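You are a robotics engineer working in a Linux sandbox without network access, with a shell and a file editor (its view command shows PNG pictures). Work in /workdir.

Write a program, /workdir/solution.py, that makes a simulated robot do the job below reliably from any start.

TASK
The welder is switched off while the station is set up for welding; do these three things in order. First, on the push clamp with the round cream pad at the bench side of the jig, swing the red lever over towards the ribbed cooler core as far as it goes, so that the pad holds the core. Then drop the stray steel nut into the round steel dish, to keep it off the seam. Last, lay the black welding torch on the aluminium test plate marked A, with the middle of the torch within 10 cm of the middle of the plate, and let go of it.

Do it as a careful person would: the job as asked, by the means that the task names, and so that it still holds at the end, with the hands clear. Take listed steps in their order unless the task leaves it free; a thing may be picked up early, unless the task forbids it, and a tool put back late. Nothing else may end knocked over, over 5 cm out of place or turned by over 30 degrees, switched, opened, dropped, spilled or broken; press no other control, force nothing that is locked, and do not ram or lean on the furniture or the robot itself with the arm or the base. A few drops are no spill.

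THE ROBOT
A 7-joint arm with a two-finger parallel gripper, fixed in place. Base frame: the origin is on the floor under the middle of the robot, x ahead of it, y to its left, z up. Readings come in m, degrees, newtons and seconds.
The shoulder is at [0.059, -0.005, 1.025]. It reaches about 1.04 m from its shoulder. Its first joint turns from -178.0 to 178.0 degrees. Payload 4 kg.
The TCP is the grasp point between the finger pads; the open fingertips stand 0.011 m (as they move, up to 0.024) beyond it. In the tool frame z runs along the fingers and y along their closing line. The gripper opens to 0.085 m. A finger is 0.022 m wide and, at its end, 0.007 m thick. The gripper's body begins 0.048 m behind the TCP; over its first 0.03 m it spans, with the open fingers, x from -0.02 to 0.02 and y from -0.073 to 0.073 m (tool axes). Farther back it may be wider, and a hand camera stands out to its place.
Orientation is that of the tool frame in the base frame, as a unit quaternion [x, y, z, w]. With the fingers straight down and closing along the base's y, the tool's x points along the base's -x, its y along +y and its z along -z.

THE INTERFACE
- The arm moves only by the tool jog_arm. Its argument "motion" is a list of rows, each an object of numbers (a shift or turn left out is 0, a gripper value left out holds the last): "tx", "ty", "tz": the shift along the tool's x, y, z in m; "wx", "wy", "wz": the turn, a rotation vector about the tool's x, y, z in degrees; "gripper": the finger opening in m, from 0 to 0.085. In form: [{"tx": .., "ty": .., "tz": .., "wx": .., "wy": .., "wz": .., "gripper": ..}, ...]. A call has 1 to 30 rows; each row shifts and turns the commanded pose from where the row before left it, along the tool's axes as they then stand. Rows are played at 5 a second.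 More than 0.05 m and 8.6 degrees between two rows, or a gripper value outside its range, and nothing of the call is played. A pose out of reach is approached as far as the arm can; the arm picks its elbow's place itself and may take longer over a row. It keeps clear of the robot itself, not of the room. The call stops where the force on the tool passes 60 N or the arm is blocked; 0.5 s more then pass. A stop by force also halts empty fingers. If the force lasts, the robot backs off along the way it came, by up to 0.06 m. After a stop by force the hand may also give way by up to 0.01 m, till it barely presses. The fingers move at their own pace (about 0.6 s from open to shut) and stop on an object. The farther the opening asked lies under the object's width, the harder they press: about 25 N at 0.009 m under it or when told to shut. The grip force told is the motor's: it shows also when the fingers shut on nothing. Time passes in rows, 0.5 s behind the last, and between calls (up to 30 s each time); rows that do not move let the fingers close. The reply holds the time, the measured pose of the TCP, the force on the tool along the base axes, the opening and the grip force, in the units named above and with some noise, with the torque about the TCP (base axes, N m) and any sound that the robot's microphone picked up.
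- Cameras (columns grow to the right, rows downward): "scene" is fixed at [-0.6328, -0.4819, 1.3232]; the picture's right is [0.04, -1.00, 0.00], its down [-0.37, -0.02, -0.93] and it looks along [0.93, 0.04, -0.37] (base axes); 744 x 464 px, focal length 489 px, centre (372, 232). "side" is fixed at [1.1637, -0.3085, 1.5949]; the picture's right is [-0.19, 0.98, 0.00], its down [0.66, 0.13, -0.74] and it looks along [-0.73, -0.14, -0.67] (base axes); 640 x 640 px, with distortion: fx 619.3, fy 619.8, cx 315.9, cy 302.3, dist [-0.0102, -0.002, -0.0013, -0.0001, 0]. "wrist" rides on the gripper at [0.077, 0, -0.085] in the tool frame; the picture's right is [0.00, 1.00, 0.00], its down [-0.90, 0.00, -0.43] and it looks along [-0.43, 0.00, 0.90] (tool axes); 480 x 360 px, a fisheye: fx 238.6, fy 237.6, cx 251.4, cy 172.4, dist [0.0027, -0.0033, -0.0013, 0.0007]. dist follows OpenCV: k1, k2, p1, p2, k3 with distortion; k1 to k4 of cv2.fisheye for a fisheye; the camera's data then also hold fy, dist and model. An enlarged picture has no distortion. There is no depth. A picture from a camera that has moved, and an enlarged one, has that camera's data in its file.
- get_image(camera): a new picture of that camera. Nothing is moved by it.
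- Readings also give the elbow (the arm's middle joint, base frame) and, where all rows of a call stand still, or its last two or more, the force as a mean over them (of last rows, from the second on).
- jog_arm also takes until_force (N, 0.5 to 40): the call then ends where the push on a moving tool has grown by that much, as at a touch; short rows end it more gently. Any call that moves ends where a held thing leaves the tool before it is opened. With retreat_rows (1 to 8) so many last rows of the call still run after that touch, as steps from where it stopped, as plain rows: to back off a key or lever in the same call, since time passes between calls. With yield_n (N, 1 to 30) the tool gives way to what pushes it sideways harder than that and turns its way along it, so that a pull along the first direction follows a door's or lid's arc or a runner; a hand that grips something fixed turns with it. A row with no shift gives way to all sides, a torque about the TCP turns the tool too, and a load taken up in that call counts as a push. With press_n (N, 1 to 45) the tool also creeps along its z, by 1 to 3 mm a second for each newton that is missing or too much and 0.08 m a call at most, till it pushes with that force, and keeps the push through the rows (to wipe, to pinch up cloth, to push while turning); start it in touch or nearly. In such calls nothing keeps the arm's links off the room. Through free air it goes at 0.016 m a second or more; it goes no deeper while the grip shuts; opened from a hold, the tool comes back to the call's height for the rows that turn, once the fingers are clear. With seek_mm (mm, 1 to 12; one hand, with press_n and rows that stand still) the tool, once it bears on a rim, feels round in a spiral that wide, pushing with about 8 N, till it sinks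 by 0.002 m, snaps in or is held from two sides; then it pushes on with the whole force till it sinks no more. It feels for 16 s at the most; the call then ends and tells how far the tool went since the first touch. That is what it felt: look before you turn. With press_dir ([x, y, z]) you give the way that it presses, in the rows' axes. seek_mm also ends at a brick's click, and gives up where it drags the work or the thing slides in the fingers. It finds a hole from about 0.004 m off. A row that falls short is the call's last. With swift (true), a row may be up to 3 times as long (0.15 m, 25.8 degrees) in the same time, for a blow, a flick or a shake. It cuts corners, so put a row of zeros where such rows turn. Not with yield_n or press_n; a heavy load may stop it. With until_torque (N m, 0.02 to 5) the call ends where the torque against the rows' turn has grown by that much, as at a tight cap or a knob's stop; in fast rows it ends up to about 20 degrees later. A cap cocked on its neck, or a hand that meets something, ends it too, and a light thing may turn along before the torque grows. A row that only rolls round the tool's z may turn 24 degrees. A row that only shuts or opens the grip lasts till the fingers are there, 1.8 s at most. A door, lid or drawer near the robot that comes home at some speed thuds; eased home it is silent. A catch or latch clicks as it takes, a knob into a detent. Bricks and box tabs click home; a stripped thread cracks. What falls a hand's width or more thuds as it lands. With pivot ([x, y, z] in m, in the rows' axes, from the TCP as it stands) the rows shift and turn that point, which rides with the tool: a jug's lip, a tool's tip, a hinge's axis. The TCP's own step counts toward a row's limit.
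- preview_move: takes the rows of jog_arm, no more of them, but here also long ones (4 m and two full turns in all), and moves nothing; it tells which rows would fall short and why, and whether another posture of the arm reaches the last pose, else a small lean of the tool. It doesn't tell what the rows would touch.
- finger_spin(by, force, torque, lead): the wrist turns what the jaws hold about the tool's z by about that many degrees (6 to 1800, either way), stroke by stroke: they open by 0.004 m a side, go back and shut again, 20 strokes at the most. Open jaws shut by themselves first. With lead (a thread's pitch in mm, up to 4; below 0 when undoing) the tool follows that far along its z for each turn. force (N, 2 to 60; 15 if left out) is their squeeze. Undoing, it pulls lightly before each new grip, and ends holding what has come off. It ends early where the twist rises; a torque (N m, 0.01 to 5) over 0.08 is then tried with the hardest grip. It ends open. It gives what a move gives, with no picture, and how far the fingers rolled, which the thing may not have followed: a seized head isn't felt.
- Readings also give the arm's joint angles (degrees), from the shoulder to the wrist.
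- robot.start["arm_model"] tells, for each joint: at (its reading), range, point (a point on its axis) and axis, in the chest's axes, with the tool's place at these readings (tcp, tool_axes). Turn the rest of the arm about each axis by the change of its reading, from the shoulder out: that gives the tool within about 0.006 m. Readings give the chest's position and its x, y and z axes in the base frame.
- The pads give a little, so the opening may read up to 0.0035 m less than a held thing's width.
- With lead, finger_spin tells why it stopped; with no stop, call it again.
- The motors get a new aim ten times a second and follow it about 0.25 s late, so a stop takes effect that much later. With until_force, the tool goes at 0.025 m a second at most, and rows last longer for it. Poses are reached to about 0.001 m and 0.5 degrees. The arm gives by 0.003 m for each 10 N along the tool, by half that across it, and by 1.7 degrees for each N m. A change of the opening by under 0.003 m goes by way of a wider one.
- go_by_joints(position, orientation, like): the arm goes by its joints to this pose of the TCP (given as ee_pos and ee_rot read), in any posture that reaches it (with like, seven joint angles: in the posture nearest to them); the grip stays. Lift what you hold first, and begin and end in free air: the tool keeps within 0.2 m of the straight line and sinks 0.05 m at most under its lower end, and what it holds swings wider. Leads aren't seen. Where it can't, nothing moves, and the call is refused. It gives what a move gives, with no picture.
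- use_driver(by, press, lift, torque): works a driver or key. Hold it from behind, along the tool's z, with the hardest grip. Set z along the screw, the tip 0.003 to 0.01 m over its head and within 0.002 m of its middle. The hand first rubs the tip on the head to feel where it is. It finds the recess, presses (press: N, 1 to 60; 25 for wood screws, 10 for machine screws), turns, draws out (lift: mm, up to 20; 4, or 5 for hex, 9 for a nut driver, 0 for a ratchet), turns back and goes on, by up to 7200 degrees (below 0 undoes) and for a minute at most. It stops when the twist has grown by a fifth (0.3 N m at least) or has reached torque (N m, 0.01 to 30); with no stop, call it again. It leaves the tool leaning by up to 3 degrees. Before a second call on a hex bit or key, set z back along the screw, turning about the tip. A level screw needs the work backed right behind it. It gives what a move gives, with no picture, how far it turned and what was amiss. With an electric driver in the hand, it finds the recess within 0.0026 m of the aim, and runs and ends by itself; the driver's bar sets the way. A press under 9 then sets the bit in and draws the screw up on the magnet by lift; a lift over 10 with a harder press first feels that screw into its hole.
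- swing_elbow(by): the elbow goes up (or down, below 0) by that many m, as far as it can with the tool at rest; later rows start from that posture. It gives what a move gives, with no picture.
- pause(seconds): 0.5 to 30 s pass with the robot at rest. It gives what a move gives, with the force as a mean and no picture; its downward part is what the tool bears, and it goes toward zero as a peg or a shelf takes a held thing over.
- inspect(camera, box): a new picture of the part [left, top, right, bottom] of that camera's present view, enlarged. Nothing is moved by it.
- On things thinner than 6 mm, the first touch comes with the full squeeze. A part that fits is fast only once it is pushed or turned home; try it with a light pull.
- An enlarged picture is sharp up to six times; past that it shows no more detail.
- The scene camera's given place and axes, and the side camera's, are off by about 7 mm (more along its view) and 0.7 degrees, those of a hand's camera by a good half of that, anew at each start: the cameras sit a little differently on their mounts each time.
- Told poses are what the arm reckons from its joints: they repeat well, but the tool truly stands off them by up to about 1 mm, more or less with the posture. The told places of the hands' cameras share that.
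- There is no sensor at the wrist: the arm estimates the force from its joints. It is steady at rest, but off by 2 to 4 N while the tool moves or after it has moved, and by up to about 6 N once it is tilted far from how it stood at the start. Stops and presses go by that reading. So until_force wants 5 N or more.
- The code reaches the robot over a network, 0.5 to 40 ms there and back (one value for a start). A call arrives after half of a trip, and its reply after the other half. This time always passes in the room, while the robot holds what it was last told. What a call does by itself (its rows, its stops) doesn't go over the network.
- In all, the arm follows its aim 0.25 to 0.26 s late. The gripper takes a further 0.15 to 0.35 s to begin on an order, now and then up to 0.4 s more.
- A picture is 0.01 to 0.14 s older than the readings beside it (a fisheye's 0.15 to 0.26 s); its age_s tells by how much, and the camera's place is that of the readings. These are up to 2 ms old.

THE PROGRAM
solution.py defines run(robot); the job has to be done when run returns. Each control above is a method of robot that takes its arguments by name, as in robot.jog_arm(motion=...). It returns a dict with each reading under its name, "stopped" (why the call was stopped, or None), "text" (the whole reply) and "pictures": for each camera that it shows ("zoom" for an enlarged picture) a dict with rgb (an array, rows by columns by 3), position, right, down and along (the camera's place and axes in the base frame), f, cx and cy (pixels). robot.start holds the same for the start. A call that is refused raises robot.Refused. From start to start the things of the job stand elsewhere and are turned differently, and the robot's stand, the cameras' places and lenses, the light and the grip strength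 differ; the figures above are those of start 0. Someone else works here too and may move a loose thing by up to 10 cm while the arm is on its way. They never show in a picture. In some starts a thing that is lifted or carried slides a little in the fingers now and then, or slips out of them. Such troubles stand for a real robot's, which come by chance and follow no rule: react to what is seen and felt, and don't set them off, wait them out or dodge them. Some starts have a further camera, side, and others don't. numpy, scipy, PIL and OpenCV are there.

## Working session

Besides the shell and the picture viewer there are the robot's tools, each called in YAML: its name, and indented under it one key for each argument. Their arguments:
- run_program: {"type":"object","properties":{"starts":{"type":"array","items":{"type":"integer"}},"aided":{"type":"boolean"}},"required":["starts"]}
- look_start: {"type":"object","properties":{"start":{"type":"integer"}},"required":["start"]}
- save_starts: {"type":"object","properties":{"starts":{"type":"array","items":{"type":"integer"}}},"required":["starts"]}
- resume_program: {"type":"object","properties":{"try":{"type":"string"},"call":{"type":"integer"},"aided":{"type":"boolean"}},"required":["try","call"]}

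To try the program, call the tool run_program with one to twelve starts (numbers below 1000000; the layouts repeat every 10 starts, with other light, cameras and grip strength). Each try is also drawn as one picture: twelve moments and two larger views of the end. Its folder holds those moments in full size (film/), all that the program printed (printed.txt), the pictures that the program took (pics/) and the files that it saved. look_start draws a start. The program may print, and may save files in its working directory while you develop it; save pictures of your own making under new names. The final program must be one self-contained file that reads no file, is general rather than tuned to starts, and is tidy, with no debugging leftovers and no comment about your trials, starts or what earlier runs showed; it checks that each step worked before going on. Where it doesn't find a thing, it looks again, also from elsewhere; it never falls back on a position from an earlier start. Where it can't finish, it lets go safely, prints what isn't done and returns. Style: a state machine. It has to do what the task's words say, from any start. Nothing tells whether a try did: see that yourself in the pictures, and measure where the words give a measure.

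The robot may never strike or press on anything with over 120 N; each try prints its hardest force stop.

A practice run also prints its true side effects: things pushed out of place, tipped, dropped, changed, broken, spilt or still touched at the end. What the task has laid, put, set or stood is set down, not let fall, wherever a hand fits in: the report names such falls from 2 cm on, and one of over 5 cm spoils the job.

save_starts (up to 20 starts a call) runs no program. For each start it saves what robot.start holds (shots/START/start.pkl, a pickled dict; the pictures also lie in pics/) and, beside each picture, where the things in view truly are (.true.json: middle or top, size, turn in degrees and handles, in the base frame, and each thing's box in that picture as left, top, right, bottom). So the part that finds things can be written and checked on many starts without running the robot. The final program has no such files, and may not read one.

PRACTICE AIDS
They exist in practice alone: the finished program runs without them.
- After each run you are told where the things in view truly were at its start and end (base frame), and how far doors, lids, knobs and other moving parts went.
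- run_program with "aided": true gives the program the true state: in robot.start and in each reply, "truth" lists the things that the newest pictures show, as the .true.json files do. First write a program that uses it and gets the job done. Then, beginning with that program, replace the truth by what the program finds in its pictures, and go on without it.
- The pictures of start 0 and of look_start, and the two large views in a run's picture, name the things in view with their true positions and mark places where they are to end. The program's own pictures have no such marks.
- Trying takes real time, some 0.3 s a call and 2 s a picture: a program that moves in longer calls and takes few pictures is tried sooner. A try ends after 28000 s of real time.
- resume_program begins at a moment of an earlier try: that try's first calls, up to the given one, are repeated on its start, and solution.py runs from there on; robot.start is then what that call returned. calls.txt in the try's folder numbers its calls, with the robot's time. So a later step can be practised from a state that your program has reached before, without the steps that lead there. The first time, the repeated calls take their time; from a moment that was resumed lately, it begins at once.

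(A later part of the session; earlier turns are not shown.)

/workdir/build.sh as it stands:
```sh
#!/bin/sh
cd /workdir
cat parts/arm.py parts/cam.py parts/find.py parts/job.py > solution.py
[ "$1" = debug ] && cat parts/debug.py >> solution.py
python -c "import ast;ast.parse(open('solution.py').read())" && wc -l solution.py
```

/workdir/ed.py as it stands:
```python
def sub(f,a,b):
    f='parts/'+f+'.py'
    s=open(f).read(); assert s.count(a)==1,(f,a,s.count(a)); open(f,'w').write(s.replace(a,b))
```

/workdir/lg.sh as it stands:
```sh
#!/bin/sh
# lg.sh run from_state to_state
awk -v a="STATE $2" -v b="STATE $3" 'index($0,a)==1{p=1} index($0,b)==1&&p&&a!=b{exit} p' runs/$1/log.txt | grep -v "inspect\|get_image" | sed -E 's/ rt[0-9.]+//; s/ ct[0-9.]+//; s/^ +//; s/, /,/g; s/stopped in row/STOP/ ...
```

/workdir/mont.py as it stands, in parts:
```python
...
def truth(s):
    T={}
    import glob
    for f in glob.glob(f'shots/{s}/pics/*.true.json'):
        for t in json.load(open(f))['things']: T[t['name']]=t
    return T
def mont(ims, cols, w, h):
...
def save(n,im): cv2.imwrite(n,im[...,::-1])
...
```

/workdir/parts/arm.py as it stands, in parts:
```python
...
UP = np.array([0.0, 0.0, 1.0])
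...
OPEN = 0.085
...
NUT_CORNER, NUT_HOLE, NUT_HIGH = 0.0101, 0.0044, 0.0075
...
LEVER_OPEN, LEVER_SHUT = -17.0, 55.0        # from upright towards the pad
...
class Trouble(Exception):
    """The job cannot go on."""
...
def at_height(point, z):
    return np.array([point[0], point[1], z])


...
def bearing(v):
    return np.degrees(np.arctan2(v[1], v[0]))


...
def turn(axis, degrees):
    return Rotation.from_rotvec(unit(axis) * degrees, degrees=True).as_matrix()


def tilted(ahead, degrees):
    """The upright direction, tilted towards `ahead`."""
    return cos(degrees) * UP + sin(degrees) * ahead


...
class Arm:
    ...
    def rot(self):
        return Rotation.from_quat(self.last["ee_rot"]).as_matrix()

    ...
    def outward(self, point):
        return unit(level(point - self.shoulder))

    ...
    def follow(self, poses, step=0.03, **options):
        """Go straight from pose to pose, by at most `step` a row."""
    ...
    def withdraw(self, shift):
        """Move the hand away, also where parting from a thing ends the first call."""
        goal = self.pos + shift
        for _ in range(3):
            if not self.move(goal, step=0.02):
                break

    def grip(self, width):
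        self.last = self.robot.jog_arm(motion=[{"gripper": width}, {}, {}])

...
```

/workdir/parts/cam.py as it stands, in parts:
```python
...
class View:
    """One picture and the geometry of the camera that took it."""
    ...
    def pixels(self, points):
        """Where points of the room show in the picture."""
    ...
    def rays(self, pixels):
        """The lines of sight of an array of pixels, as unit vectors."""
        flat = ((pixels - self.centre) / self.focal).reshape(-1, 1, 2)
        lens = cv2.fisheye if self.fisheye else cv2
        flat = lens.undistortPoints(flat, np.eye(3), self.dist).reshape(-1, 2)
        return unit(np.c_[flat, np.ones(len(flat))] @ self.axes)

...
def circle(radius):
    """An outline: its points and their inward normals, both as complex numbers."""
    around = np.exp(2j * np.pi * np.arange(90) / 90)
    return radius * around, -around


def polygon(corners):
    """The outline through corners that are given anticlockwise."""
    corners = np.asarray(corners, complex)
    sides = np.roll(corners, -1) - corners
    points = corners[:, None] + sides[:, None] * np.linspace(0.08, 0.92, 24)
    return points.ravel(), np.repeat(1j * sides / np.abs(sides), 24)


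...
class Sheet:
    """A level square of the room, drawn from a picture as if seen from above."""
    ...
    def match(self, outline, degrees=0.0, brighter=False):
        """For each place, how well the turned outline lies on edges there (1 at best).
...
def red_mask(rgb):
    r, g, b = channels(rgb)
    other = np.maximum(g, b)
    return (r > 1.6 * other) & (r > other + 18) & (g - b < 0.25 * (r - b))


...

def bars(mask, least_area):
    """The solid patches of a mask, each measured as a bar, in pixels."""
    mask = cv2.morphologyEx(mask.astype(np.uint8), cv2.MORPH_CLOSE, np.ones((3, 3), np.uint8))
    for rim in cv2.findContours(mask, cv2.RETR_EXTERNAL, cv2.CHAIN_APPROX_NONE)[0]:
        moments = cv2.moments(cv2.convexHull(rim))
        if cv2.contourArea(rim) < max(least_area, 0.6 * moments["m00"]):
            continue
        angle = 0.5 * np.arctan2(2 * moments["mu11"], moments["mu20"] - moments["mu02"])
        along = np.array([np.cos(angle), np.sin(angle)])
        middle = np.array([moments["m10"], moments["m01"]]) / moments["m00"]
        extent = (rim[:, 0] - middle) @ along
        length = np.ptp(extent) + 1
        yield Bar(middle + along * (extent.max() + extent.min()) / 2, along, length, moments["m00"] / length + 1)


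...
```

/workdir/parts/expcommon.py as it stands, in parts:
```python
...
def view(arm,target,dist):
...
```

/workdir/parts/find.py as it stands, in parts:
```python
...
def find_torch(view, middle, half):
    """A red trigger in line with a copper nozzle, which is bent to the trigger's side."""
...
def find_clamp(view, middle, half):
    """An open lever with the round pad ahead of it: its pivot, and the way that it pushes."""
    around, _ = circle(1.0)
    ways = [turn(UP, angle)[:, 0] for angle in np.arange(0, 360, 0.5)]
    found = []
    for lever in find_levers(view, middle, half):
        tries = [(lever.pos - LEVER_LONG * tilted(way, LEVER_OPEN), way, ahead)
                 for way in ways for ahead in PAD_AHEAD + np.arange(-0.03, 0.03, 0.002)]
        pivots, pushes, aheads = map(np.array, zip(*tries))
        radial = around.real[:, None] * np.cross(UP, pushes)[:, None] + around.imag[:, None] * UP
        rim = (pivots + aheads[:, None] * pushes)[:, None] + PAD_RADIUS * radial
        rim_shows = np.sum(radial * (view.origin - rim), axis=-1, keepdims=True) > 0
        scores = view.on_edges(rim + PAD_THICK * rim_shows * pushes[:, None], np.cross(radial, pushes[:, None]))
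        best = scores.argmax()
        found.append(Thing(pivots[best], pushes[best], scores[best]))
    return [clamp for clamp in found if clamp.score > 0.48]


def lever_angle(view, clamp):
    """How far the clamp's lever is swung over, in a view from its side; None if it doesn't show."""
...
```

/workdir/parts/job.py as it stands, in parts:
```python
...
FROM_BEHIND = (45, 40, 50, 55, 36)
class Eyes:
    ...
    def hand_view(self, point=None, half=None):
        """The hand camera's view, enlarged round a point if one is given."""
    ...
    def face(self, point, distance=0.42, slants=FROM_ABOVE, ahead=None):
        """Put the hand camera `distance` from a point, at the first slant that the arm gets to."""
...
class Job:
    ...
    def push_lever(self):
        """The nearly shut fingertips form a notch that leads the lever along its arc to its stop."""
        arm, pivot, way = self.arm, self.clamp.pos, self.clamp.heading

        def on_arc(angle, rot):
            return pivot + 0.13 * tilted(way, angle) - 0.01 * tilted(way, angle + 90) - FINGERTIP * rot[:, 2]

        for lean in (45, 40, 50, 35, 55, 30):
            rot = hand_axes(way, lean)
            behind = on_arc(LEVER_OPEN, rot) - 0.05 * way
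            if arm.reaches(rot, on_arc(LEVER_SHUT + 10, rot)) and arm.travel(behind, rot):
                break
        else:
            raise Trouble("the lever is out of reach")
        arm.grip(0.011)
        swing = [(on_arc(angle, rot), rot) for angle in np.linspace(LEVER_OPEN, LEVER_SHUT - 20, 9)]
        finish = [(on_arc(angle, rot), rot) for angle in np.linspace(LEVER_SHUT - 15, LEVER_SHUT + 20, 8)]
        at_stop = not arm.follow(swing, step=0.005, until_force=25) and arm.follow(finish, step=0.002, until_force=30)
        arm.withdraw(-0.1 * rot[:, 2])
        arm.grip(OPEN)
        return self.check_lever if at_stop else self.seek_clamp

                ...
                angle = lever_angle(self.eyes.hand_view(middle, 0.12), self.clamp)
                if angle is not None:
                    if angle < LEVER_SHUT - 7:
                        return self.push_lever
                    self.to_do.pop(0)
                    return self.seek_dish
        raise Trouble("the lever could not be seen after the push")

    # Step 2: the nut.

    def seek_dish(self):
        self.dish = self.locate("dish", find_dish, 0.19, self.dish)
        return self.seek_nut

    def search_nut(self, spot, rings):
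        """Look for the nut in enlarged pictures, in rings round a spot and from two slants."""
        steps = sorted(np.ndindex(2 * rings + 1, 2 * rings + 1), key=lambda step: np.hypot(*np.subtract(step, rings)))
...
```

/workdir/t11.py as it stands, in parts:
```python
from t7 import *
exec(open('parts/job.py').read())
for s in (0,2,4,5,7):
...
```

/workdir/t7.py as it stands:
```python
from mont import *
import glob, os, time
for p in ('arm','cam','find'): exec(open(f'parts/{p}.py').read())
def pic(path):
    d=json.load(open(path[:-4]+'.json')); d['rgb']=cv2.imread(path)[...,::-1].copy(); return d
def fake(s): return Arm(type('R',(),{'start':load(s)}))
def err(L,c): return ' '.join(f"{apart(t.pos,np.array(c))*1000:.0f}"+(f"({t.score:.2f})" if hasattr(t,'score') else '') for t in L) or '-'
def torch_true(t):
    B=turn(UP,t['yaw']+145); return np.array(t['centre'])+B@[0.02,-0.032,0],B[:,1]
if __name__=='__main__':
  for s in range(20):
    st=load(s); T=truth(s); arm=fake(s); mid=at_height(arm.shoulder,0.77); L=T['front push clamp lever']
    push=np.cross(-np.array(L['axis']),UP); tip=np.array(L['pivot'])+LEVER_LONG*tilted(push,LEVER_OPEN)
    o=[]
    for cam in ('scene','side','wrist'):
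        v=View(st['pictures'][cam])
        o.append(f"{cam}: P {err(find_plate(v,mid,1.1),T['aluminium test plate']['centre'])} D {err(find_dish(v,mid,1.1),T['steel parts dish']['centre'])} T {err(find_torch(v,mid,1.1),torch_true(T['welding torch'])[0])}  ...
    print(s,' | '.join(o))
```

View /workdir/v/a.png

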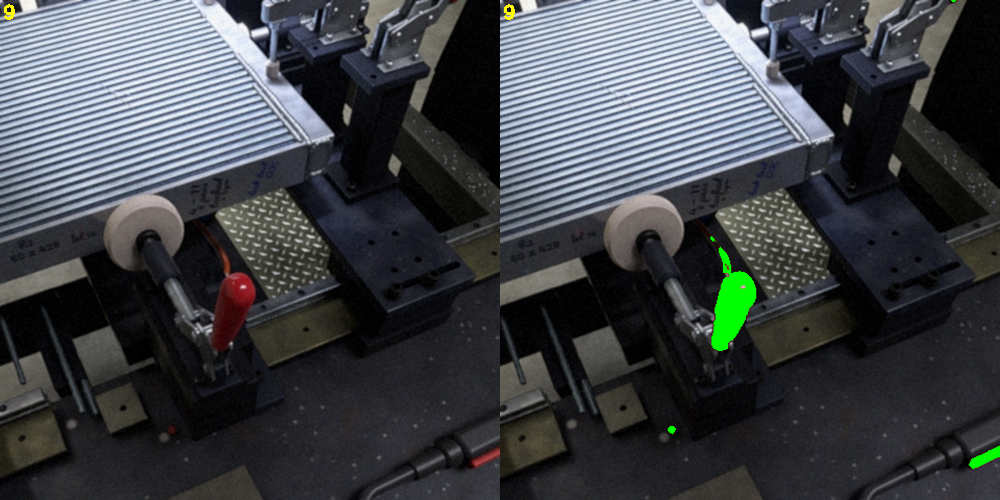

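```bash
cd /workdir && python - <<'E'
from ed import sub
sub('cam','''def bars(mask, least_area):
    """The solid patches of a mask, each measured as a bar, in pixels."""
    mask = cv2.morphologyEx(mask.astype(np.uint8), cv2.MORPH_CLOSE, np.ones((3, 3), np.uint8))
    for rim in cv2.findContours(mask, cv2.RETR_EXTERNAL, cv2.CHAIN_APPROX_NONE)[0]:
        moments = cv2.moments(cv2.convexHull(rim))
''','''def rims(mask):
    return cv2.findContours(mask, cv2.RETR_EXTERNAL, cv2.CHAIN_APPROX_NONE)[0]


def trimmed(rim, shape):
    """The rim of a patch without what is less than half as thick as the patch."""
    patch = cv2.drawContours(np.zeros(shape, np.uint8), [rim], 0, 1, cv2.FILLED)
    size = 2 * int(cv2.distanceTransform(patch, cv2.DIST_L2, 5).max() / 2) + 1
    disc = cv2.getStructuringElement(cv2.MORPH_ELLIPSE, (size, size))
    return max(rims(cv2.morphologyEx(patch, cv2.MORPH_OPEN, disc)), key=cv2.contourArea, default=rim)


def bars(mask, least_area):
    """The solid patches of a mask, each measured as a bar, in pixels."""
    mask = cv2.morphologyEx(mask.astype(np.uint8), cv2.MORPH_CLOSE, np.ones((3, 3), np.uint8))
    for rim in (trimmed(rim, mask.shape) for rim in rims(mask) if cv2.contourArea(rim) >= least_area):
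        moments = cv2.moments(cv2.convexHull(rim))
''')
sub('find',"np.arange(-0.03, 0.03, 0.002)]","np.linspace(-0.012, 0.012, 17)]")
s=open('parts/job.py').read()
a=s.index("        arm.grip(0.011)"); b=s.index("    # Step 2")
s=s[:a]+'''        arm.grip(0.005)
        swing = [(on_arc(angle, rot), rot) for angle in np.linspace(LEVER_OPEN, LEVER_SHUT - 14, 8)]
        finish = [(on_arc(angle, rot), rot) for angle in np.linspace(LEVER_SHUT - 7, LEVER_SHUT + 14, 4)]
        if not arm.follow(swing, step=0.01, until_force=25):
            arm.follow(finish, step=0.0025, until_force=30)
        arm.grip(OPEN)    # so that the fingers cannot draw the lever back
        arm.withdraw(-0.1 * rot[:, 2])
        return self.check_lever

    def check_lever(self):
        pivot, way = self.clamp.pos, self.clamp.heading
        middle = pivot + 0.1 * tilted(way, LEVER_SHUT - 20)
        near_side = 1 if np.cross(way, self.arm.outward(pivot))[2] > 0 else -1
        for swing in (55, 35, -35):
            if self.eyes.face(middle, 0.36, FROM_BEHIND, turn(UP, near_side * swing) @ way):
                angle = lever_angle(self.eyes.hand_view(middle, 0.12), self.clamp)
                if angle is None:
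                    continue
                if angle < LEVER_SHUT - 7:
                    return self.seek_clamp if angle < LEVER_OPEN + 5 else self.push_lever
                self.to_do.pop(0)
                return self.seek_dish
        raise Trouble("the lever could not be seen after the push")

'''+s[b:]
s=s.replace("0.13 * tilted(way, angle)","0.125 * tilted(way, angle)")
open('parts/job.py','w').write(s)
E
cat > t12.py <<'E'
from t7 import *
import re
# replay find_clamp / lever_angle / find_torch on stored zooms
def zoom_before(run,marker):
    L=open(f'runs/{run}/log.txt').read()
    if marker not in L: return None
    L=L.split(marker)[0]
    f=sorted(glob.glob(f'runs/{run}/pics/*_zoom.png'))[L.count(' inspect ')-1]
    cor=eval(re.findall(r'camera_correction -> (\[.*?\])',L)[-1]); bench=float(re.findall(r'bench (\S+)',L)[-1])
    return View(pic(f),cor),bench
if __name__=='__main__':
  for run in [r[5:] for r in sorted(glob.glob('runs/009*')+glob.glob('runs/010*'))]:
    s=int(run.split('start')[1]); T=truth(s%10) ; L=T.get('front push clamp lever') or truth(s%10+10)['front push clamp lever']
    v,b=zoom_before(run,'STATE push_lever'); push=np.cross(-np.array(L['axis']),UP); piv=np.array(L['pivot'])
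    c=find_clamp(v,at_height(piv-0.044*push,b),0.05)
    o=[(np.round((k.pos-piv)@np.array([push,np.cross(UP,push),UP]).T*1000,1).tolist(),round(float(np.degrees(np.cross(push,k.heading)[2])),1),round(float(k.score),2)) for k in c]
    z=zoom_before(run,'lever_angle ->'); a=z and c and lever_angle(z[0],c[0])
    z=zoom_before(run,'STATE grip_torch'); t=''
    if z:
        p,h=torch_true(T['welding torch']); t=[(np.round((k.pos-p)[:2]*1000,1).tolist(),round(float(np.degrees(np.cross(h,k.heading)[2])),1)) for k in find_torch(z[0],at_height(p,z[1]),0.35)]
    print(run,o,a and round(a,1),t)
E
python t12.py; python t7.py | cut -c1-200 | sed -E 's/\(-?[0-9.]+\)//g; s/P [^D]*D [^T]*T/T/g'
```

```text
009_start0 [([3.1, 1.2, -2.0], -0.0, 0.67)] 52.9 [([1.6, 0.9], -0.0)]
009_start1 [([5.9, -0.9, -4.0], -0.5, 0.69)] 53.3 [([-1.4, 1.0], -0.5)]
009_start14 [([0.3, 3.3, -2.0], 0.5, 0.63)] 54.2 [([-2.8, 4.8], -0.1)]
009_start5 [([-0.2, -4.2, -4.0], 0.0, 0.7)] 52.7 [([-2.9, -1.8], -0.4)]
009_start7 [([3.4, -2.3, 1.0], 0.0, 0.71)] 53.0 [([1.9, -2.4], 0.0)]
009_start9 [([1.6, -4.2, -2.0], 0.0, 0.64)] 52.4 [([-1.7, -1.7], -0.2)]
010_start14 [([-0.7, 2.1, -2.0], 0.5, 0.62)] None 
010_start15 [([6.5, -1.6, -4.0], 0.5, 0.65)] None 
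010_start3 [([4.3, -0.2, -2.0], 0.0, 0.65)] 53.2 [([1.1, -1.2], -0.0)]
010_start5 [([-0.5, -4.4, -4.0], 0.0, 0.71)] 52.6 [([-3.3, -1.7], -0.3)]
010_start6 [([2.3, 0.5, -2.0], 0.0, 0.68)] 52.9 [([-1.3, 1.2], 0.1)]
010_start9 [([4.1, -4.8, -4.0], 0.0, 0.64)] 53.5 [([-1.3, -1.7], -0.3)]
0 scene: T 3 L 9 | side: T 31 L 23 554 | wrist: T 14 L -
1 scene: T - L 13 | side: T 9 L 9 | wrist: T 4 L 24
2 scene: T 11 L 10 514 | side: T 10 L 8 | wrist: T 11 L -
3 scene: T 1 L 37 | side: T 17 L 21 | wrist: T 7 L 38
4 scene: T 33 L 21 | side: T 11 L 8 | wrist: T 7 L -
5 scene: T - L 110 | side: T - L 10 | wrist: T 854 4 L -
6 scene: T 3 L 5 508 | side: T - L 10 | wrist: T 3 L -
7 scene: T 2 L 4 | side: T 6 L 240 212 12 | wrist: T 837 5 L -
8 scene: T 2 L 7 | side: T 6 L 5 498 | wrist: T 12 L -
9 scene: T 10 L 4 | side: T 3 L 4 | wrist: T 12 L -
10 scene: T 14 L 7 | side: T 9 L 6 453 | wrist: T 8 L 19
11 scene: T 4 L 32 | side: T 10 L 5 | wrist: T 721 L -
12 scene: T 16 L 116 | side: T 12 L 101 21 | wrist: T 1 L -
13 scene: T 10 L 6 | side: T 2 L 11 491 | wrist: T 8 L 39
14 scene: T 4 L 2 | side: T - L 12 | wrist: T 5 L 3
15 scene: T 15 L 60 | side: T 7 L 161 135 5 | wrist: T 7 L -
16 scene: T 5 L 9 | side: T 10 L 12 497 624 | wrist: T 8 L -
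17 scene: T 25 L 130 | side: T 25 L 21 | wrist: T 1 L -
18 scene: T 37 L 133 | side: T - L 5 | wrist: T 6 L -
19 scene: T 7 L 10 | side: T - L 8 | wrist: T 834 863 7 L -
```

```bash
cd /workdir && python - <<'E'
from ed import sub
sub('find','''def lever_angle(view, clamp):''','''def lever_shift(view, clamp):
    """How far the lever stands beside where it is expected, in a view from close behind; or None."""
    across = np.cross(UP, clamp.heading)
    distance = np.linalg.norm(clamp.pos + 0.13 * tilted(clamp.heading, LEVER_OPEN) - view.origin)
    for bar in sorted(bars(red_mask(view.rgb), 200), key=lambda bar: -bar.width):
        aside = (view.origin + distance * view.rays(bar.middle)[0] - clamp.pos) @ across
        if abs(aside) < 0.02:
            return aside * across
    return None


def lever_angle(view, clamp):''')
sub('job','''        arm.grip(0.005)
''','''        shift = lever_shift(self.eyes.hand_view(), self.clamp)
        if shift is None:
            return self.seek_clamp
        pivot += shift
        arm.grip(0.005)
''')
sub('debug','find_clamp lever_angle','find_clamp lever_shift lever_angle')
E
./build.sh debug
cat > lv.sh <<'E'
#!/bin/sh
for d in runs/$1_start*; do echo == $d; sed -n '/STATE push_lever/,/STATE seek_dish/p' $d/log.txt | grep "jog_a\|lever_\|STATE" | sed -E 's/ [rc]t[0-9.]+//; s/^ +//; s/, /,/g; s/stopped in row/STOP/; s/ q \[[^]]*\]//; s/#[0-9]+ jog_a t [0-9.]+//' | cut -c1-100 | grep "STOP\|lever_\|0.0[0-7]..\s*$"; done
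E
chmod +x lv.sh
```

```text
1014 solution.py
```

run_program:
  starts: [15,14,19,10,18]
  aided: true

```text
start 15: the program ran to its end; ended at 224 s after 122 calls; force stops 0; side effects: none; picture: runs/011_start15/film.png
truly, at the start (base frame, m): front push clamp lever middle [0.712, -0.407, 0.997], turned to 72.0 degrees (shut 0.0, open 72.0); nut middle [0.43, -0.77, 0.78], turned -90.0 degrees; steel parts dish middle [0.306, -0.158, 0.791], turned 88.0 degrees; welding torch middle [0.561, -0.651, 0.788], turned -145.0 degrees; aluminium test plate middle [0.43, -0.77, 0.773], turned -90.0 degrees; arc switch middle [0.538, 0.135, 0.832], turned to 0.0 degrees (shut 0.0, open 60.0); pliers middle [0.472, -0.04, 0.778], turned -94.0 degrees
truly, at the end (base frame, m): front push clamp lever middle [0.777, -0.407, 0.969], turned to -0.0 degrees (shut 0.0, open 72.0); nut middle [0.303, -0.157, 0.788], turned -33.0 degrees; steel parts dish middle [0.306, -0.158, 0.791], turned 88.0 degrees; welding torch middle [0.39, -0.712, 0.794], turned -133.0 degrees; aluminium test plate middle [0.43, -0.77, 0.773], turned -90.0 degrees; gas nozzle middle [0.344, -0.555, 0.794], turned -133.0 degrees; torch trigger middle [0.392, -0.744, 0.794], slid to -0.0 (shut 0.0, open 0.005)
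truly, parts that move: front push clamp lever turns from 0 (shut) to 72 (open) degrees: 72 at the start, -0 to 72 on the way, -0 at the end; arc switch turns from 0 (shut) to 60 (open) degrees: 0 at the start, 0 to 0 on the way, 0 at the end; torch trigger slides from 0 (shut) to 5 (open) mm: -0 at the start, -0 to -0 on the way, -0 at the end; front push clamp link turns from 0 (shut) to 36 (open) degrees: 36.2 at the start, -0 to 36.2 on the way, -0 at the end; front push clamp plunger slides from 0 (shut) to 35 (open) mm: 34.5 at the start, 0.7 to 34.5 on the way, 0.7 at the end; middle right clamp bar turns from 0 (shut) to 116 (open) degrees: 0 at the start, 0 to 0 on the way, 0 at the end; front right clamp lever turns from 0 (shut) to 70 (open) degrees: 70 at the start, 70 to 70 on the way, 70 at the end; front right clamp bar turns from 0 (shut) to 116 (open) degrees: 116.2 at the start, 116.2 to 116.2 on the way, 116.2 at the end
Done: the clamp is shut, the nut is in the dish and the torch lies on plate A.
survey seek_clamp push_lever check_lever seek_dish seek_nut grip_nut lose_nut seek_nut grip_nut carry_nut drop_nut check_nut seek_torch grip_torch draw_torch seek_torch grip_torch lay_torch check_torch

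start 14: the program ran to its end; ended at 215 s after 116 calls; force stops 0; side effects: none; picture: runs/011_start14/film.png
truly, at the start (base frame, m): front push clamp lever middle [0.712, 0.293, 0.997], turned to 72.0 degrees (shut 0.0, open 72.0); nut middle [0.43, -0.07, 0.78], turned -90.0 degrees; steel parts dish middle [0.309, 0.623, 0.791], turned -65.0 degrees; welding torch middle [0.562, 0.049, 0.788], turned -145.0 degrees; aluminium test plate middle [0.43, -0.07, 0.773], turned -90.0 degrees; gas nozzle middle [0.55, 0.212, 0.788], turned -145.0 degrees; front push clamp link middle [0.761, 0.293, 0.956], turned to 36.2 degrees (shut 0.0, open 36.0)
truly, at the end (base frame, m): front push clamp lever middle [0.777, 0.293, 0.969], turned to -0.0 degrees (shut 0.0, open 72.0); nut middle [0.31, 0.624, 0.788], turned -172.0 degrees; steel parts dish middle [0.309, 0.623, 0.791], turned -65.0 degrees; welding torch middle [0.412, -0.037, 0.794], turned -145.0 degrees; aluminium test plate middle [0.43, -0.07, 0.773], turned -90.0 degrees; torch trigger middle [0.407, -0.069, 0.794], slid to -0.0 (shut 0.0, open 0.005); gas nozzle middle [0.401, 0.126, 0.794], turned -145.0 degrees; abrasive sponge middle [0.27, -0.35, 0.786]
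truly, parts that move: front push clamp lever turns from 0 (shut) to 72 (open) degrees: 72 at the start, -0 to 72 on the way, -0 at the end; front push clamp link turns from 0 (shut) to 36 (open) degrees: 36.2 at the start, -0 to 36.2 on the way, -0 at the end; torch trigger slides from 0 (shut) to 5 (open) mm: -0 at the start, -0 to -0 on the way, -0 at the end; front push clamp plunger slides from 0 (shut) to 35 (open) mm: 34.5 at the start, 0.7 to 34.5 on the way, 0.7 at the end; middle right clamp bar turns from 0 (shut) to 116 (open) degrees: 0 at the start, 0 to 0 on the way, 0 at the end; front right clamp lever turns from 0 (shut) to 70 (open) degrees: 70 at the start, 70 to 70 on the way, 70 at the end; front right clamp bar turns from 0 (shut) to 116 (open) degrees: 116.2 at the start, 116.2 to 116.2 on the way, 116.2 at the end; middle right clamp lever turns from 0 (shut) to 70 (open) degrees: -0 at the start, -0 to -0 on the way, -0 at the end
Done: the clamp is shut, the nut is in the dish and the torch lies on plate A.
survey seek_clamp push_lever check_lever seek_dish seek_nut grip_nut lose_nut seek_nut grip_nut carry_nut lose_nut seek_nut grip_nut carry_nut drop_nut check_nut seek_torch grip_torch lay_torch check_torch

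start 19: the program ran to its end; ended at 160 s after 82 calls; force stops 0; side effects: none; picture: runs/011_start19/film.png
truly, at the start (base frame, m): front push clamp lever middle [0.712, -0.307, 0.997], turned to 72.0 degrees (shut 0.0, open 72.0); nut middle [0.43, -0.67, 0.78], turned -90.0 degrees; steel parts dish middle [0.316, -0.09, 0.791], turned 6.0 degrees; welding torch middle [0.561, -0.551, 0.788], turned -145.0 degrees; aluminium test plate middle [0.43, -0.67, 0.773], turned -90.0 degrees
truly, at the end (base frame, m): front push clamp lever middle [0.777, -0.307, 0.969], turned to -0.0 degrees (shut 0.0, open 72.0); nut middle [0.313, -0.089, 0.788], turned -19.0 degrees; steel parts dish middle [0.316, -0.09, 0.791], turned 6.0 degrees; welding torch middle [0.409, -0.637, 0.794], turned -145.0 degrees; aluminium test plate middle [0.43, -0.67, 0.773], turned -90.0 degrees; torch trigger middle [0.404, -0.668, 0.794], slid to -0.0 (shut 0.0, open 0.005); gas nozzle middle [0.397, -0.473, 0.794], turned -145.0 degrees
truly, parts that move: front push clamp lever turns from 0 (shut) to 72 (open) degrees: 72 at the start, -0 to 72 on the way, -0 at the end; torch trigger slides from 0 (shut) to 5 (open) mm: -0 at the start, -0 to -0 on the way, -0 at the end; front push clamp link turns from 0 (shut) to 36 (open) degrees: 36.2 at the start, -0 to 36.2 on the way, -0 at the end; front push clamp plunger slides from 0 (shut) to 35 (open) mm: 34.5 at the start, 0.7 to 34.5 on the way, 0.7 at the end; middle right clamp bar turns from 0 (shut) to 116 (open) degrees: 0 at the start, 0 to 0 on the way, 0 at the end; front right clamp lever turns from 0 (shut) to 70 (open) degrees: 70 at the start, 70 to 70 on the way, 70 at the end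; front right clamp bar turns from 0 (shut) to 116 (open) degrees: 116.2 at the start, 116.2 to 116.2 on the way, 116.2 at the end; middle right clamp lever turns from 0 (shut) to 70 (open) degrees: -0 at the start, -0 to -0 on the way, -0 at the end
Done: the clamp is shut, the nut is in the dish and the torch lies on plate A.
survey seek_clamp push_lever check_lever seek_dish seek_nut grip_nut carry_nut drop_nut check_nut seek_torch grip_torch lay_torch check_torch

start 10: the program ran to its end; ended at 184 s after 102 calls; force stops 0; side effects: none; picture: runs/011_start10/film.png
truly, at the start (base frame, m): front push clamp lever middle [0.393, -0.712, 0.997], turned to 72.0 degrees (shut 0.0, open 72.0); nut middle [0.03, -0.43, 0.78], turned 180.0 degrees; steel parts dish middle [0.672, -0.256, 0.791], turned -75.0 degrees; welding torch middle [0.149, -0.562, 0.788], turned 125.0 degrees; aluminium test plate middle [0.03, -0.43, 0.773], turned 180.0 degrees
truly, at the end (base frame, m): front push clamp lever middle [0.393, -0.777, 0.969], turned to -0.0 degrees (shut 0.0, open 72.0); nut middle [0.674, -0.257, 0.788], turned -140.0 degrees; steel parts dish middle [0.672, -0.256, 0.791], turned -75.0 degrees; welding torch middle [0.058, -0.413, 0.794], turned 125.0 degrees; aluminium test plate middle [0.03, -0.43, 0.773], turned 180.0 degrees; torch trigger middle [0.026, -0.408, 0.794], slid to -0.0 (shut 0.0, open 0.005); gas nozzle middle [0.221, -0.402, 0.794], turned 125.0 degrees; abrasive sponge middle [-0.25, -0.27, 0.786]
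truly, parts that move: front push clamp lever turns from 0 (shut) to 72 (open) degrees: 72 at the start, -0 to 72 on the way, -0 at the end; torch trigger slides from 0 (shut) to 5 (open) mm: -0 at the start, -0 to -0 on the way, -0 at the end; front push clamp link turns from 0 (shut) to 36 (open) degrees: 36.2 at the start, -0 to 36.2 on the way, -0 at the end; front push clamp plunger slides from 0 (shut) to 35 (open) mm: 34.5 at the start, 0.7 to 34.5 on the way, 0.7 at the end; middle right clamp bar turns from 0 (shut) to 116 (open) degrees: 0 at the start, 0 to 0 on the way, 0 at the end; front right clamp lever turns from 0 (shut) to 70 (open) degrees: 70 at the start, 70 to 70 on the way, 70 at the end; front right clamp bar turns from 0 (shut) to 116 (open) degrees: 116.2 at the start, 116.2 to 116.2 on the way, 116.2 at the end; middle right clamp lever turns from 0 (shut) to 70 (open) degrees: -0 at the start, -0 to -0 on the way, -0 at the end
Done: the clamp is shut, the nut is in the dish and the torch lies on plate A.
survey seek_clamp push_lever check_lever seek_dish seek_nut grip_nut carry_nut lose_nut seek_nut grip_nut carry_nut drop_nut check_nut seek_torch grip_torch lay_torch check_torch

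start 18: the program ran to its end; ended at 155 s after 81 calls; force stops 0; side effects: none; picture: runs/011_start18/film.png
truly, at the start (base frame, m): front push clamp lever middle [0.712, 0.293, 0.997], turned to 72.0 degrees (shut 0.0, open 72.0); nut middle [0.43, -0.07, 0.78], turned -90.0 degrees; steel parts dish middle [0.467, 0.399, 0.791], turned -149.0 degrees; welding torch middle [0.562, 0.049, 0.788], turned -145.0 degrees; aluminium test plate middle [0.43, -0.07, 0.773], turned -90.0 degrees
truly, at the end (base frame, m): front push clamp lever middle [0.777, 0.293, 0.969], turned to -0.0 degrees (shut 0.0, open 72.0); nut middle [0.47, 0.402, 0.788], turned -15.0 degrees; steel parts dish middle [0.467, 0.399, 0.791], turned -149.0 degrees; welding torch middle [0.411, -0.038, 0.794], turned -145.0 degrees; aluminium test plate middle [0.43, -0.07, 0.773], turned -90.0 degrees; torch trigger middle [0.406, -0.069, 0.794], slid to -0.0 (shut 0.0, open 0.005); gas nozzle middle [0.399, 0.126, 0.794], turned -145.0 degrees; abrasive sponge middle [0.27, -0.35, 0.786]
truly, parts that move: front push clamp lever turns from 0 (shut) to 72 (open) degrees: 72 at the start, -0 to 72 on the way, -0 at the end; torch trigger slides from 0 (shut) to 5 (open) mm: -0 at the start, -0 to -0 on the way, -0 at the end; front push clamp link turns from 0 (shut) to 36 (open) degrees: 36.2 at the start, -0 to 36.2 on the way, -0 at the end; front push clamp plunger slides from 0 (shut) to 35 (open) mm: 34.5 at the start, 0.7 to 34.5 on the way, 0.7 at the end; middle right clamp bar turns from 0 (shut) to 116 (open) degrees: 0 at the start, 0 to 0 on the way, 0 at the end; front right clamp lever turns from 0 (shut) to 70 (open) degrees: 70 at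 the start, 70 to 70 on the way, 70 at the end; front right clamp bar turns from 0 (shut) to 116 (open) degrees: 116.2 at the start, 116.2 to 116.2 on the way, 116.2 at the end; middle right clamp lever turns from 0 (shut) to 70 (open) degrees: -0 at the start, -0 to -0 on the way, -0 at the end
Done: the clamp is shut, the nut is in the dish and the torch lies on plate A.
survey seek_clamp push_lever check_lever seek_dish seek_nut grip_nut carry_nut drop_nut check_nut seek_torch grip_torch lay_torch check_torch
```

```bash
cd /workdir && ./lv.sh 011; for s in 14 10; do echo == $s; ./lg.sh 011_start$s grip_nut drop_nut 175 | sed -E 's/ q \[[^]]*\]//; s/truth lever -0.0 +//; s/ dish .*//' | grep -v "find_plate\|find_dish"; done
```

```text
== runs/011_start10
lever_shift -> [-0.0011,0.0,-0.0]
 p [0.3936,-0.6168,1.0701] F [0.2,-0.7,-0.7] w 0.0048 
 p [0.3921,-0.7873,1.0531] F [1.6,-0.5,1.3] w 0.0048 
 p [0.3942,-0.8088,1.0385] F [-0.1,3.7,0.6] w 0.0048 STOP 23: the force on the tool changed by as mu
lever_angle -> 52.818
== runs/011_start14
lever_shift -> [0.0,-0.002,-0.0]
 p [0.6131,0.2947,1.0698] F [-0.2,0.6,0.3] w 0.0043 
 p [0.783,0.2935,1.0542] F [-2.1,0.4,1.8] w 0.0043 
 p [0.8051,0.2952,1.0348] F [-3.8,-1.4,2.9] w 0.005 STOP 23: the force on the tool changed by as muc
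lever_angle -> 54.184
== runs/011_start15
lever_shift -> [-0.0,0.0053,0.0]
 p [0.6175,-0.4124,1.0669] F [1.0,-1.4,-3.8] w 0.0043 
 p [0.7872,-0.4059,1.0516] F [-3.5,-2.0,-3.0] w 0.0043 
 p [0.8042,-0.4069,1.0348] F [-5.3,-0.7,-1.3] w 0.004 STOP 20: the force on the tool changed by as m
lever_angle -> 52.228
== runs/011_start18
lever_shift -> [-0.0,-0.0023,-0.0]
 p [0.6159,0.297,1.0693] F [-2.2,-0.1,-2.2] w 0.0051 
 p [0.7859,0.2943,1.053] F [-2.8,1.2,-0.9] w 0.0051 
 p [0.8082,0.2945,1.0383] F [-7.5,-0.4,-0.1] w 0.0062 STOP 22: the force on the tool changed by as m
lever_angle -> 52.588
== runs/011_start19
lever_shift -> [0.0,0.0022,0.0]
 p [0.616,-0.3108,1.0667] F [-0.7,-1.9,1.4] w 0.0049 
 p [0.7862,-0.309,1.0514] F [-2.8,-5.1,2.8] w 0.0043 
 p [0.8044,-0.3097,1.0356] F [-1.9,-3.6,2.5] w 0.0049 STOP 21: the force on the tool changed by as m
lever_angle -> 51.624
== 14
STATE grip_nut t 79.8 bench 0.768
#36 go_by t 82.6 p [0.4294,-0.0672,0.8678] F [0.3,0.3,3.4] w 0.0851 
find_nut -> [([0.4295,-0.0693,0.7819] [0.866,0.5,0.0] 0.636)]
#39 jog_a t 85.5 p [0.4296,-0.0673,0.8682] F [0.5,0.7,2.6] w 0.0399 
#40 jog_a t 88.2 p [0.429,-0.0694,0.8134] F [0.9,-2.1,0.8] w 0.0399 
#41 jog_a t 90.8 p [0.4295,-0.0693,0.7977] F [0.6,0.2,1.9] w 0.0403 STOP 10: force
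#42 jog_a t 91.6 p [0.4297,-0.0693,0.8004] F [0.5,-0.3,0.8] w 0.0399 
#43 jog_a t 93.4 p [0.4298,-0.0693,0.8004] F [0.7,-0.1,0.7] w 0.0 
#44 jog_a t 95.1 p [0.4298,-0.0693,0.8004] F [0.7,-0.2,0.4] w 0.0399 
nut [0.457,-0.016,0.78] -86.0
STATE lose_nut t 95.1 bench 0.768
#45 jog_a t 97.0 p [0.4292,-0.0692,0.9322] F [-1.3,0.5,-0.6] w 0.0399 
#46 jog_a t 98.8 p [0.4293,-0.0693,0.9319] F [-1.1,0.8,-0.2] w 0.0851 
nut [0.457,-0.016,0.78] -86.0
STATE seek_nut t 98.8 bench 0.768
#47 go_by t 100.9 p [0.4015,-0.0601,1.0982] F [2.0,0.3,-0.4] w 0.0851 
#50 go_by t 103.3 p [0.398,-0.0619,1.0636] F [1.3,-0.5,2.7] w 0.0851 
find_nut -> [([0.4568,-0.0122,0.7819] [0.809,0.5878,0.0] 0.505)]
nut [0.457,-0.016,0.78] -86.0
STATE grip_nut t 104.3 bench 0.768
#53 go_by t 107.0 p [0.457,-0.0116,0.868] F [-0.2,-0.1,1.6] w 0.0851 
find_nut -> [([0.4568,-0.0149,0.7819] [0.809,0.5878,0.0] 0.614)]
#56 jog_a t 109.9 p [0.457,-0.0116,0.868] F [-0.6,0.6,1.5] w 0.0403 
#57 jog_a t 112.6 p [0.4559,-0.0156,0.8137] F [0.5,0.1,2.8] w 0.0403 
#58 jog_a t 115.3 p [0.4569,-0.0148,0.7977] F [0.8,-0.3,3.4] w 0.0403 STOP 11: force
#59 jog_a t 116.0 p [0.4571,-0.015,0.7999] F [0.3,-0.7,0.5] w 0.0403 
#60 jog_a t 117.6 p [0.4571,-0.015,0.7999] F [0.3,-0.5,0.5] w 0.0158 
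nut [0.457,-0.015,0.78] -84.0
STATE carry_nut t 117.6 bench 0.769
#61 jog_a t 124.4 p [0.3199,0.4951,0.8559] F [0.1,0.3,1.6] w 0.0 STOP 30: the held thing left the tool; the commanded pose is now 
#62 jog_a t 125.5 p [0.3201,0.4952,0.8562] F [0.0,0.3,1.2] w 0.0 
nut [0.356,0.435,0.774] 179.0
STATE lose_nut t 125.5 bench 0.769
#63 jog_a t 126.8 p [0.3206,0.4946,0.9329] F [-0.1,0.7,-0.8] w 0.0 
#64 jog_a t 128.8 p [0.3198,0.4941,0.9326] F [0.5,0.4,-0.4] w 0.0848 
nut [0.356,0.435,0.774] 179.0
STATE seek_nut t 128.8 bench 0.769
#65 go_by t 132.2 p [0.402,-0.0603,1.099] F [-0.4,1.2,0.6] w 0.0848 
#68 go_by t 137.3 p [0.2926,0.445,1.0541] F [1.9,0.0,1.8] w 0.0848 
find_nut -> [([0.3533,0.4372,0.777] [1.0,0.0,0.0] 0.524)]
nut [0.356,0.435,0.774] 179.0
STATE grip_nut t 138.4 bench 0.769
#71 go_by t 140.3 p [0.3533,0.4375,0.8624] F [0.8,0.2,1.3] w 0.0848 
find_nut -> [([0.3555,0.4369,0.777] [1.0,0.0,0.0] 0.829)]
#74 jog_a t 143.4 p [0.3531,0.437,0.8631] F [0.8,0.9,-0.1] w 0.0403 
#75 jog_a t 146.2 p [0.3553,0.4367,0.8089] F [-0.2,0.1,1.7] w 0.0403 
#76 jog_a t 149.2 p [0.3556,0.437,0.7917] F [-0.6,-0.2,3.0] w 0.0403 STOP 12: force
#77 jog_a t 149.9 p [0.3557,0.4368,0.7939] F [0.6,0.7,1.4] w 0.0403 
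#78 jog_a t 151.6 p [0.3558,0.4368,0.7939] F [0.7,0.6,1.3] w 0.0165 
nut [0.355,0.436,0.774] -178.0
STATE carry_nut t 151.6 bench 0.769
#79 jog_a t 154.8 p [0.2957,0.5962,0.8567] F [-0.2,-1.0,1.2] w 0.0165 
nut [0.297,0.6,0.838] -171.0
== 10
STATE grip_nut t 75.9 bench 0.768
#37 go_by t 78.4 p [0.0289,-0.4304,0.8679] F [0.2,0.7,2.0] w 0.0852 
find_nut -> [([0.0305,-0.4305,0.7818] [1.0,0.0,0.0] 0.780)]
#40 jog_a t 81.2 p [0.0289,-0.4308,0.868] F [-1.2,0.8,0.6] w 0.0404 
#41 jog_a t 83.9 p [0.0297,-0.4303,0.8138] F [-0.5,0.5,2.2] w 0.0404 
#42 jog_a t 86.7 p [0.0292,-0.4302,0.7983] F [-0.9,-0.3,2.5] w 0.0404 STOP 11: force
#43 jog_a t 87.4 p [0.0304,-0.4299,0.8002] F [-1.7,0.0,0.5] w 0.0404 
#44 jog_a t 88.9 p [0.0304,-0.43,0.8002] F [-1.2,0.2,0.7] w 0.0164 
nut [0.03,-0.43,0.78] 176.0
STATE carry_nut t 88.9 bench 0.770
#45 jog_a t 94.3 p [0.4058,-0.3193,0.8592] F [0.4,1.9,0.6] w 0.0 STOP 25: the held thing left the tool; the commanded pose is now 
#46 jog_a t 95.4 p [0.4031,-0.321,0.8594] F [0.2,-0.2,1.0] w 0.0 
nut [0.326,-0.346,0.774] -165.0
STATE lose_nut t 95.4 bench 0.770
#47 jog_a t 96.9 p [0.4033,-0.3208,0.9334] F [-0.7,-0.7,0.8] w 0.0 
#48 jog_a t 98.8 p [0.4034,-0.3208,0.9334] F [-1.2,-1.0,0.2] w 0.0852 
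nut [0.326,-0.346,0.774] -165.0
STATE seek_nut t 98.8 bench 0.770
#49 go_by t 101.3 p [0.0339,-0.3679,1.0953] F [0.2,-0.2,1.6] w 0.0852 
#52 go_by t 105.5 p [0.3616,-0.2793,1.0548] F [-0.9,-0.8,0.2] w 0.0852 
find_nut -> []
find_nut -> [([0.327,-0.347,0.7776] [0.9511,0.309,0.0] 0.890)]
nut [0.326,-0.346,0.774] -165.0
STATE grip_nut t 107.8 bench 0.770
#57 go_by t 109.8 p [0.3268,-0.3471,0.8628] F [-0.4,-0.6,1.5] w 0.0852 
find_nut -> [([0.3278,-0.3465,0.7776] [0.9781,0.2079,0.0] 0.824)]
#60 jog_a t 112.7 p [0.3271,-0.3472,0.8633] F [-1.0,0.0,0.4] w 0.0404 
#61 jog_a t 115.4 p [0.3277,-0.3457,0.8098] F [-0.3,-0.3,2.2] w 0.0404 
#62 jog_a t 118.3 p [0.3277,-0.3462,0.7922] F [-0.4,-0.6,3.5] w 0.0408 STOP 12: force
#63 jog_a t 119.0 p [0.3279,-0.3463,0.7945] F [-0.2,0.1,1.0] w 0.0408 
#64 jog_a t 120.5 p [0.3279,-0.3463,0.7945] F [-0.8,-0.4,0.4] w 0.0164 
nut [0.326,-0.345,0.774] -163.0
STATE carry_nut t 120.5 bench 0.770
#65 jog_a t 125.2 p [0.6456,-0.2461,0.8585] F [-0.8,0.2,1.0] w 0.0164 
nut [0.648,-0.247,0.839] -143.0
```

```bash
cd /workdir && cat > sc.py <<'E'
import re,glob,sys,collections
S=collections.defaultdict(list)
for pat in sys.argv[1:]:
  for f in sorted(glob.glob(f'runs/{pat}*/log.txt')):
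    st=None
    for l in open(f):
        if l.startswith('STATE'): st=l.split()[1]
        m=re.match(r'\s+(find_nut|find_dish|find_plate|find_clamp|gauge_plate|find_torch|torch_shift|camera_correction) -> (.*) ct',l)
        if m:
            v=re.findall(r' ([\d.]+)\)',m[2]); S[m[1],st].append((float(v[0]) if v else -1 if m[2] in('[]','None') else 1,f[5:-8]))
for k,v in sorted(S.items()):
    g=sorted(x for x in v if x[0]>=0); print(k,'n',len(v),'none',len(v)-len(g),'low',[(a,b.replace('_start','/')) for a,b in g[:3]] if g and g[0][0]<1 else '')
E
python sc.py 009 010 011
```

```text
('camera_correction', 'survey') n 17 none 0 low 
('find_clamp', 'seek_clamp') n 48 none 31 low [(0.443, '009/9'), (0.454, '009/14'), (0.462, '009/7')]
('find_dish', 'carry_nut') n 15 none 0 low [(0.494, '011/10'), (0.505, '011/18'), (0.527, '011/14')]
('find_dish', 'check_nut') n 15 none 0 low [(0.766, '011/10'), (0.781, '011/18'), (0.784, '009/0')]
('find_dish', 'seek_dish') n 33 none 3 low [(0.425, '011/14'), (0.427, '009/14'), (0.455, '009/5')]
('find_nut', 'check_nut') n 15 none 0 low [(0.584, '009/9'), (0.6, '011/15'), (0.601, '009/5')]
('find_nut', 'grip_nut') n 22 none 0 low [(0.504, '009/7'), (0.574, '009/1'), (0.575, '011/18')]
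('find_nut', 'seek_nut') n 26 none 4 low [(0.505, '011/14'), (0.524, '011/14'), (0.579, '011/10')]
('find_plate', 'check_torch') n 16 none 0 low [(0.756, '011/18'), (0.757, '009/14'), (0.759, '010/3')]
('find_plate', 'seek_nut') n 22 none 0 low [(0.926, '011/14'), (0.926, '011/14'), (0.926, '011/19')]
('find_plate', 'seek_torch') n 17 none 0 low [(0.925, '011/15'), (0.926, '009/5'), (0.926, '011/15')]
('find_torch', 'check_torch') n 16 none 0 low 
('find_torch', 'seek_torch') n 37 none 5 low 
('gauge_plate', 'survey') n 17 none 0 low [(0.927, '009/14'), (0.929, '010/14'), (0.929, '011/14')]
('torch_shift', 'draw_torch') n 2 none 0 low 
('torch_shift', 'grip_torch') n 16 none 0 low 
```

```bash
cd /workdir && cat > t13.py <<'E'
from t7 import *
import re
def dataset(fn,pats=('009','010','011')):
    D=[]
    for pat in pats:
      for d in sorted(glob.glob(f'runs/{pat}*')):
        zs=sorted(glob.glob(d+'/pics/*_zoom.png')); k=0; cor=(0,0,0); last=None
        ws=sorted(glob.glob(d+'/pics/*_wrist.png'))[1:]; kw=0
        for l in open(d+'/log.txt'):
            if l.startswith('STATE'): st=l.split()[1]; bench=float(l.split()[-1])
            if ' inspect ' in l: last=zs[k]; k+=1
            elif 'get_image' in l:
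                last=None
                if 'wrist' in l: last=ws[kw]; kw+=1
            m=re.search(r'camera_correction -> (\[.*?\])',l)
            if m: cor=eval(m[1])
            m=re.search(fn+r' -> (.*) ct',l)
            if m and last:
                t=re.match(r'\[\((\[.*?\]) (\[.*?\]) ([\d.]+)',m[1])
                D.append(dict(f=last,cor=cor,st=st,bench=bench,pos=t and np.array(eval(t[1])),head=t and np.array(eval(t[2])),score=t and float(t[3])))
    return D
if __name__=='__main__':
    D=sorted([d for d in dataset('find_nut') if d['score']],key=lambda d:d['score']); ims=[]
    for d in D[:15]+D[-3:]:
        S=Sheet(View(pic(d['f']),d['cor']),d['pos'],0.02,0.00018); im=S.rgb.copy()
        for c in NUT_CORNER*np.exp(1j*(np.pi/3*np.arange(6)+np.radians(bearing(d['head'])))): cv2.circle(im,(int(S.half+c.real/S.pitch),int(S.half+c.imag/S.pitch)),2,(255,0,0),-1)
        ims.append((f"{d['score']} {d['st'][:5]}",im))
    save('v/a.png',mont(ims,6,210,210))
E
python t13.py
```

```text
(no output)
```

View /workdir/v/a.png

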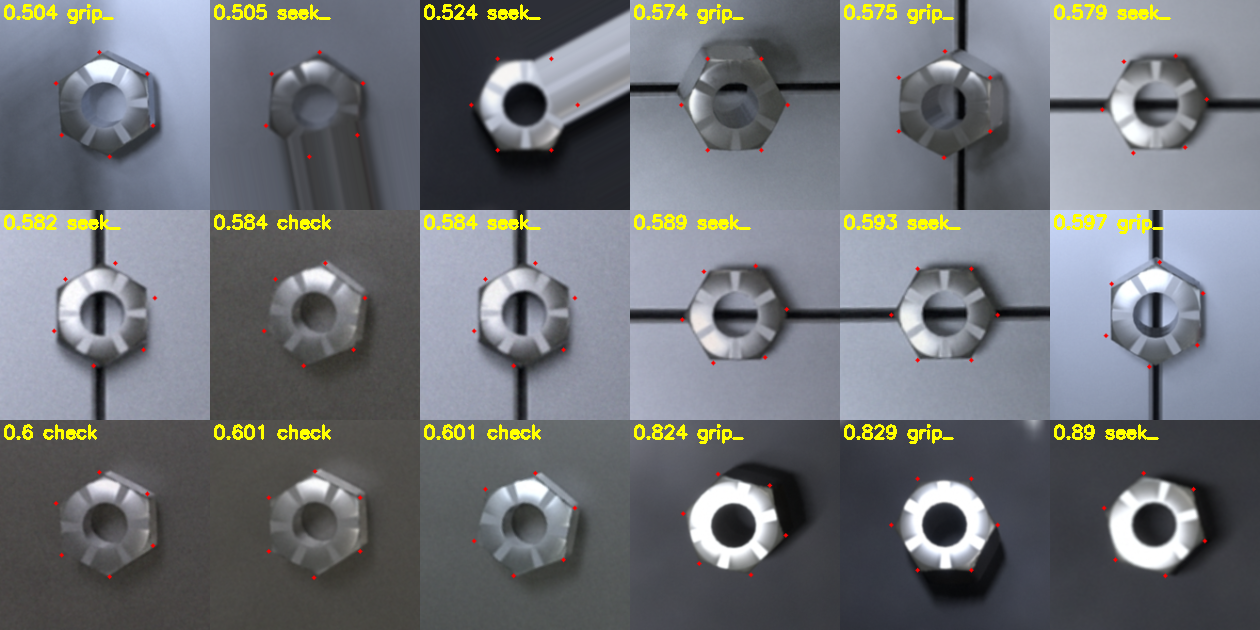

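```bash
cd /workdir && cat > t14.py <<'E'
from t13 import *
import t7
D=dataset('find_nut')
def centre(v,z):
    r=v.rays(v.size/2.)[0]; return v.origin+r*(z-v.origin[2])/r[2]
SH=[]
for d in D:
    v=View(pic(d['f']),d['cor']); z=d['pos'][2] if d['score'] else d['bench']+NUT_HIGH
    SH.append((d,Sheet(v,centre(v,z),0.035 if d['st']=='grip_nut' else 0.065,0.00025)))
def ef(rgb,blur,eps):
    grey = cv2.GaussianBlur(np.log(rgb.mean(axis=2, dtype=np.float32) + 12), (0, 0), blur)
    slope = (cv2.Sobel(grey, -1, 1, 0) + 1j * cv2.Sobel(grey, -1, 0, 1)) * blur / 8
    return slope / (np.abs(slope) + eps)
def ev(R,H,blur,eps):
    T,F=[],[]
    for d,S in SH:
        S.edges=ef(S.rgb,blur,eps)*S.seen
        hole=S.match(circle(H)); hx=polygon(R*np.exp(1j*np.pi/3*np.arange(6)))
        m=np.max([(hole+S.match(hx,a))/2 for a in range(0,60,6)],0)
        near=np.linalg.norm((S.points-d['pos'])[...,:2],axis=-1)<0.012 if d['score'] else np.zeros(m.shape,bool)
        if d['score']: T.append(m[near].max())
        F.append(m[~near].max())
    T=np.sort(T);F=np.sort(F); return f"{R} {H} {blur} {eps} true {np.round(T[:4],2)} med {np.median(T):.2f} false {np.round(F[-3:],2)}"
if __name__=='__main__':
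    from multiprocessing import Pool
    cv2.setNumThreads(1)
    with Pool(4) as p:
        for r in p.starmap(ev,[(.0101,.0044,1.2,.025),(.0097,.0044,1.2,.025),(.0094,.0044,1.2,.025),(.0097,.0042,1.2,.025),(.0097,.0046,1.2,.025),(.0097,.0044,1.2,.012),(.0097,.0044,1.8,.025),(.0097,.0044,1.8,.012)]): print(r)
E
nproc; time python t14.py
```

```text
2
0.0101 0.0044 1.2 0.025 true [0.17 0.49 0.5  0.57] med 0.62 false [0.24 0.24 0.28]
0.0097 0.0044 1.2 0.025 true [0.17 0.48 0.52 0.54] med 0.61 false [0.23 0.23 0.28]
0.0094 0.0044 1.2 0.025 true [0.18 0.44 0.45 0.48] med 0.60 false [0.25 0.25 0.28]
0.0097 0.0042 1.2 0.025 true [0.17 0.45 0.48 0.49] med 0.60 false [0.23 0.24 0.29]
0.0097 0.0046 1.2 0.025 true [0.17 0.48 0.53 0.54] med 0.61 false [0.24 0.24 0.28]
0.0097 0.0044 1.2 0.012 true [0.22 0.55 0.57 0.61] med 0.67 false [0.28 0.28 0.34]
0.0097 0.0044 1.8 0.025 true [0.2  0.48 0.51 0.53] med 0.58 false [0.25 0.25 0.31]
0.0097 0.0044 1.8 0.012 true [0.24 0.54 0.55 0.59] med 0.63 false [0.3  0.33 0.37]
real	0m58.231s
user	1m50.274s
sys	0m1.264s
```

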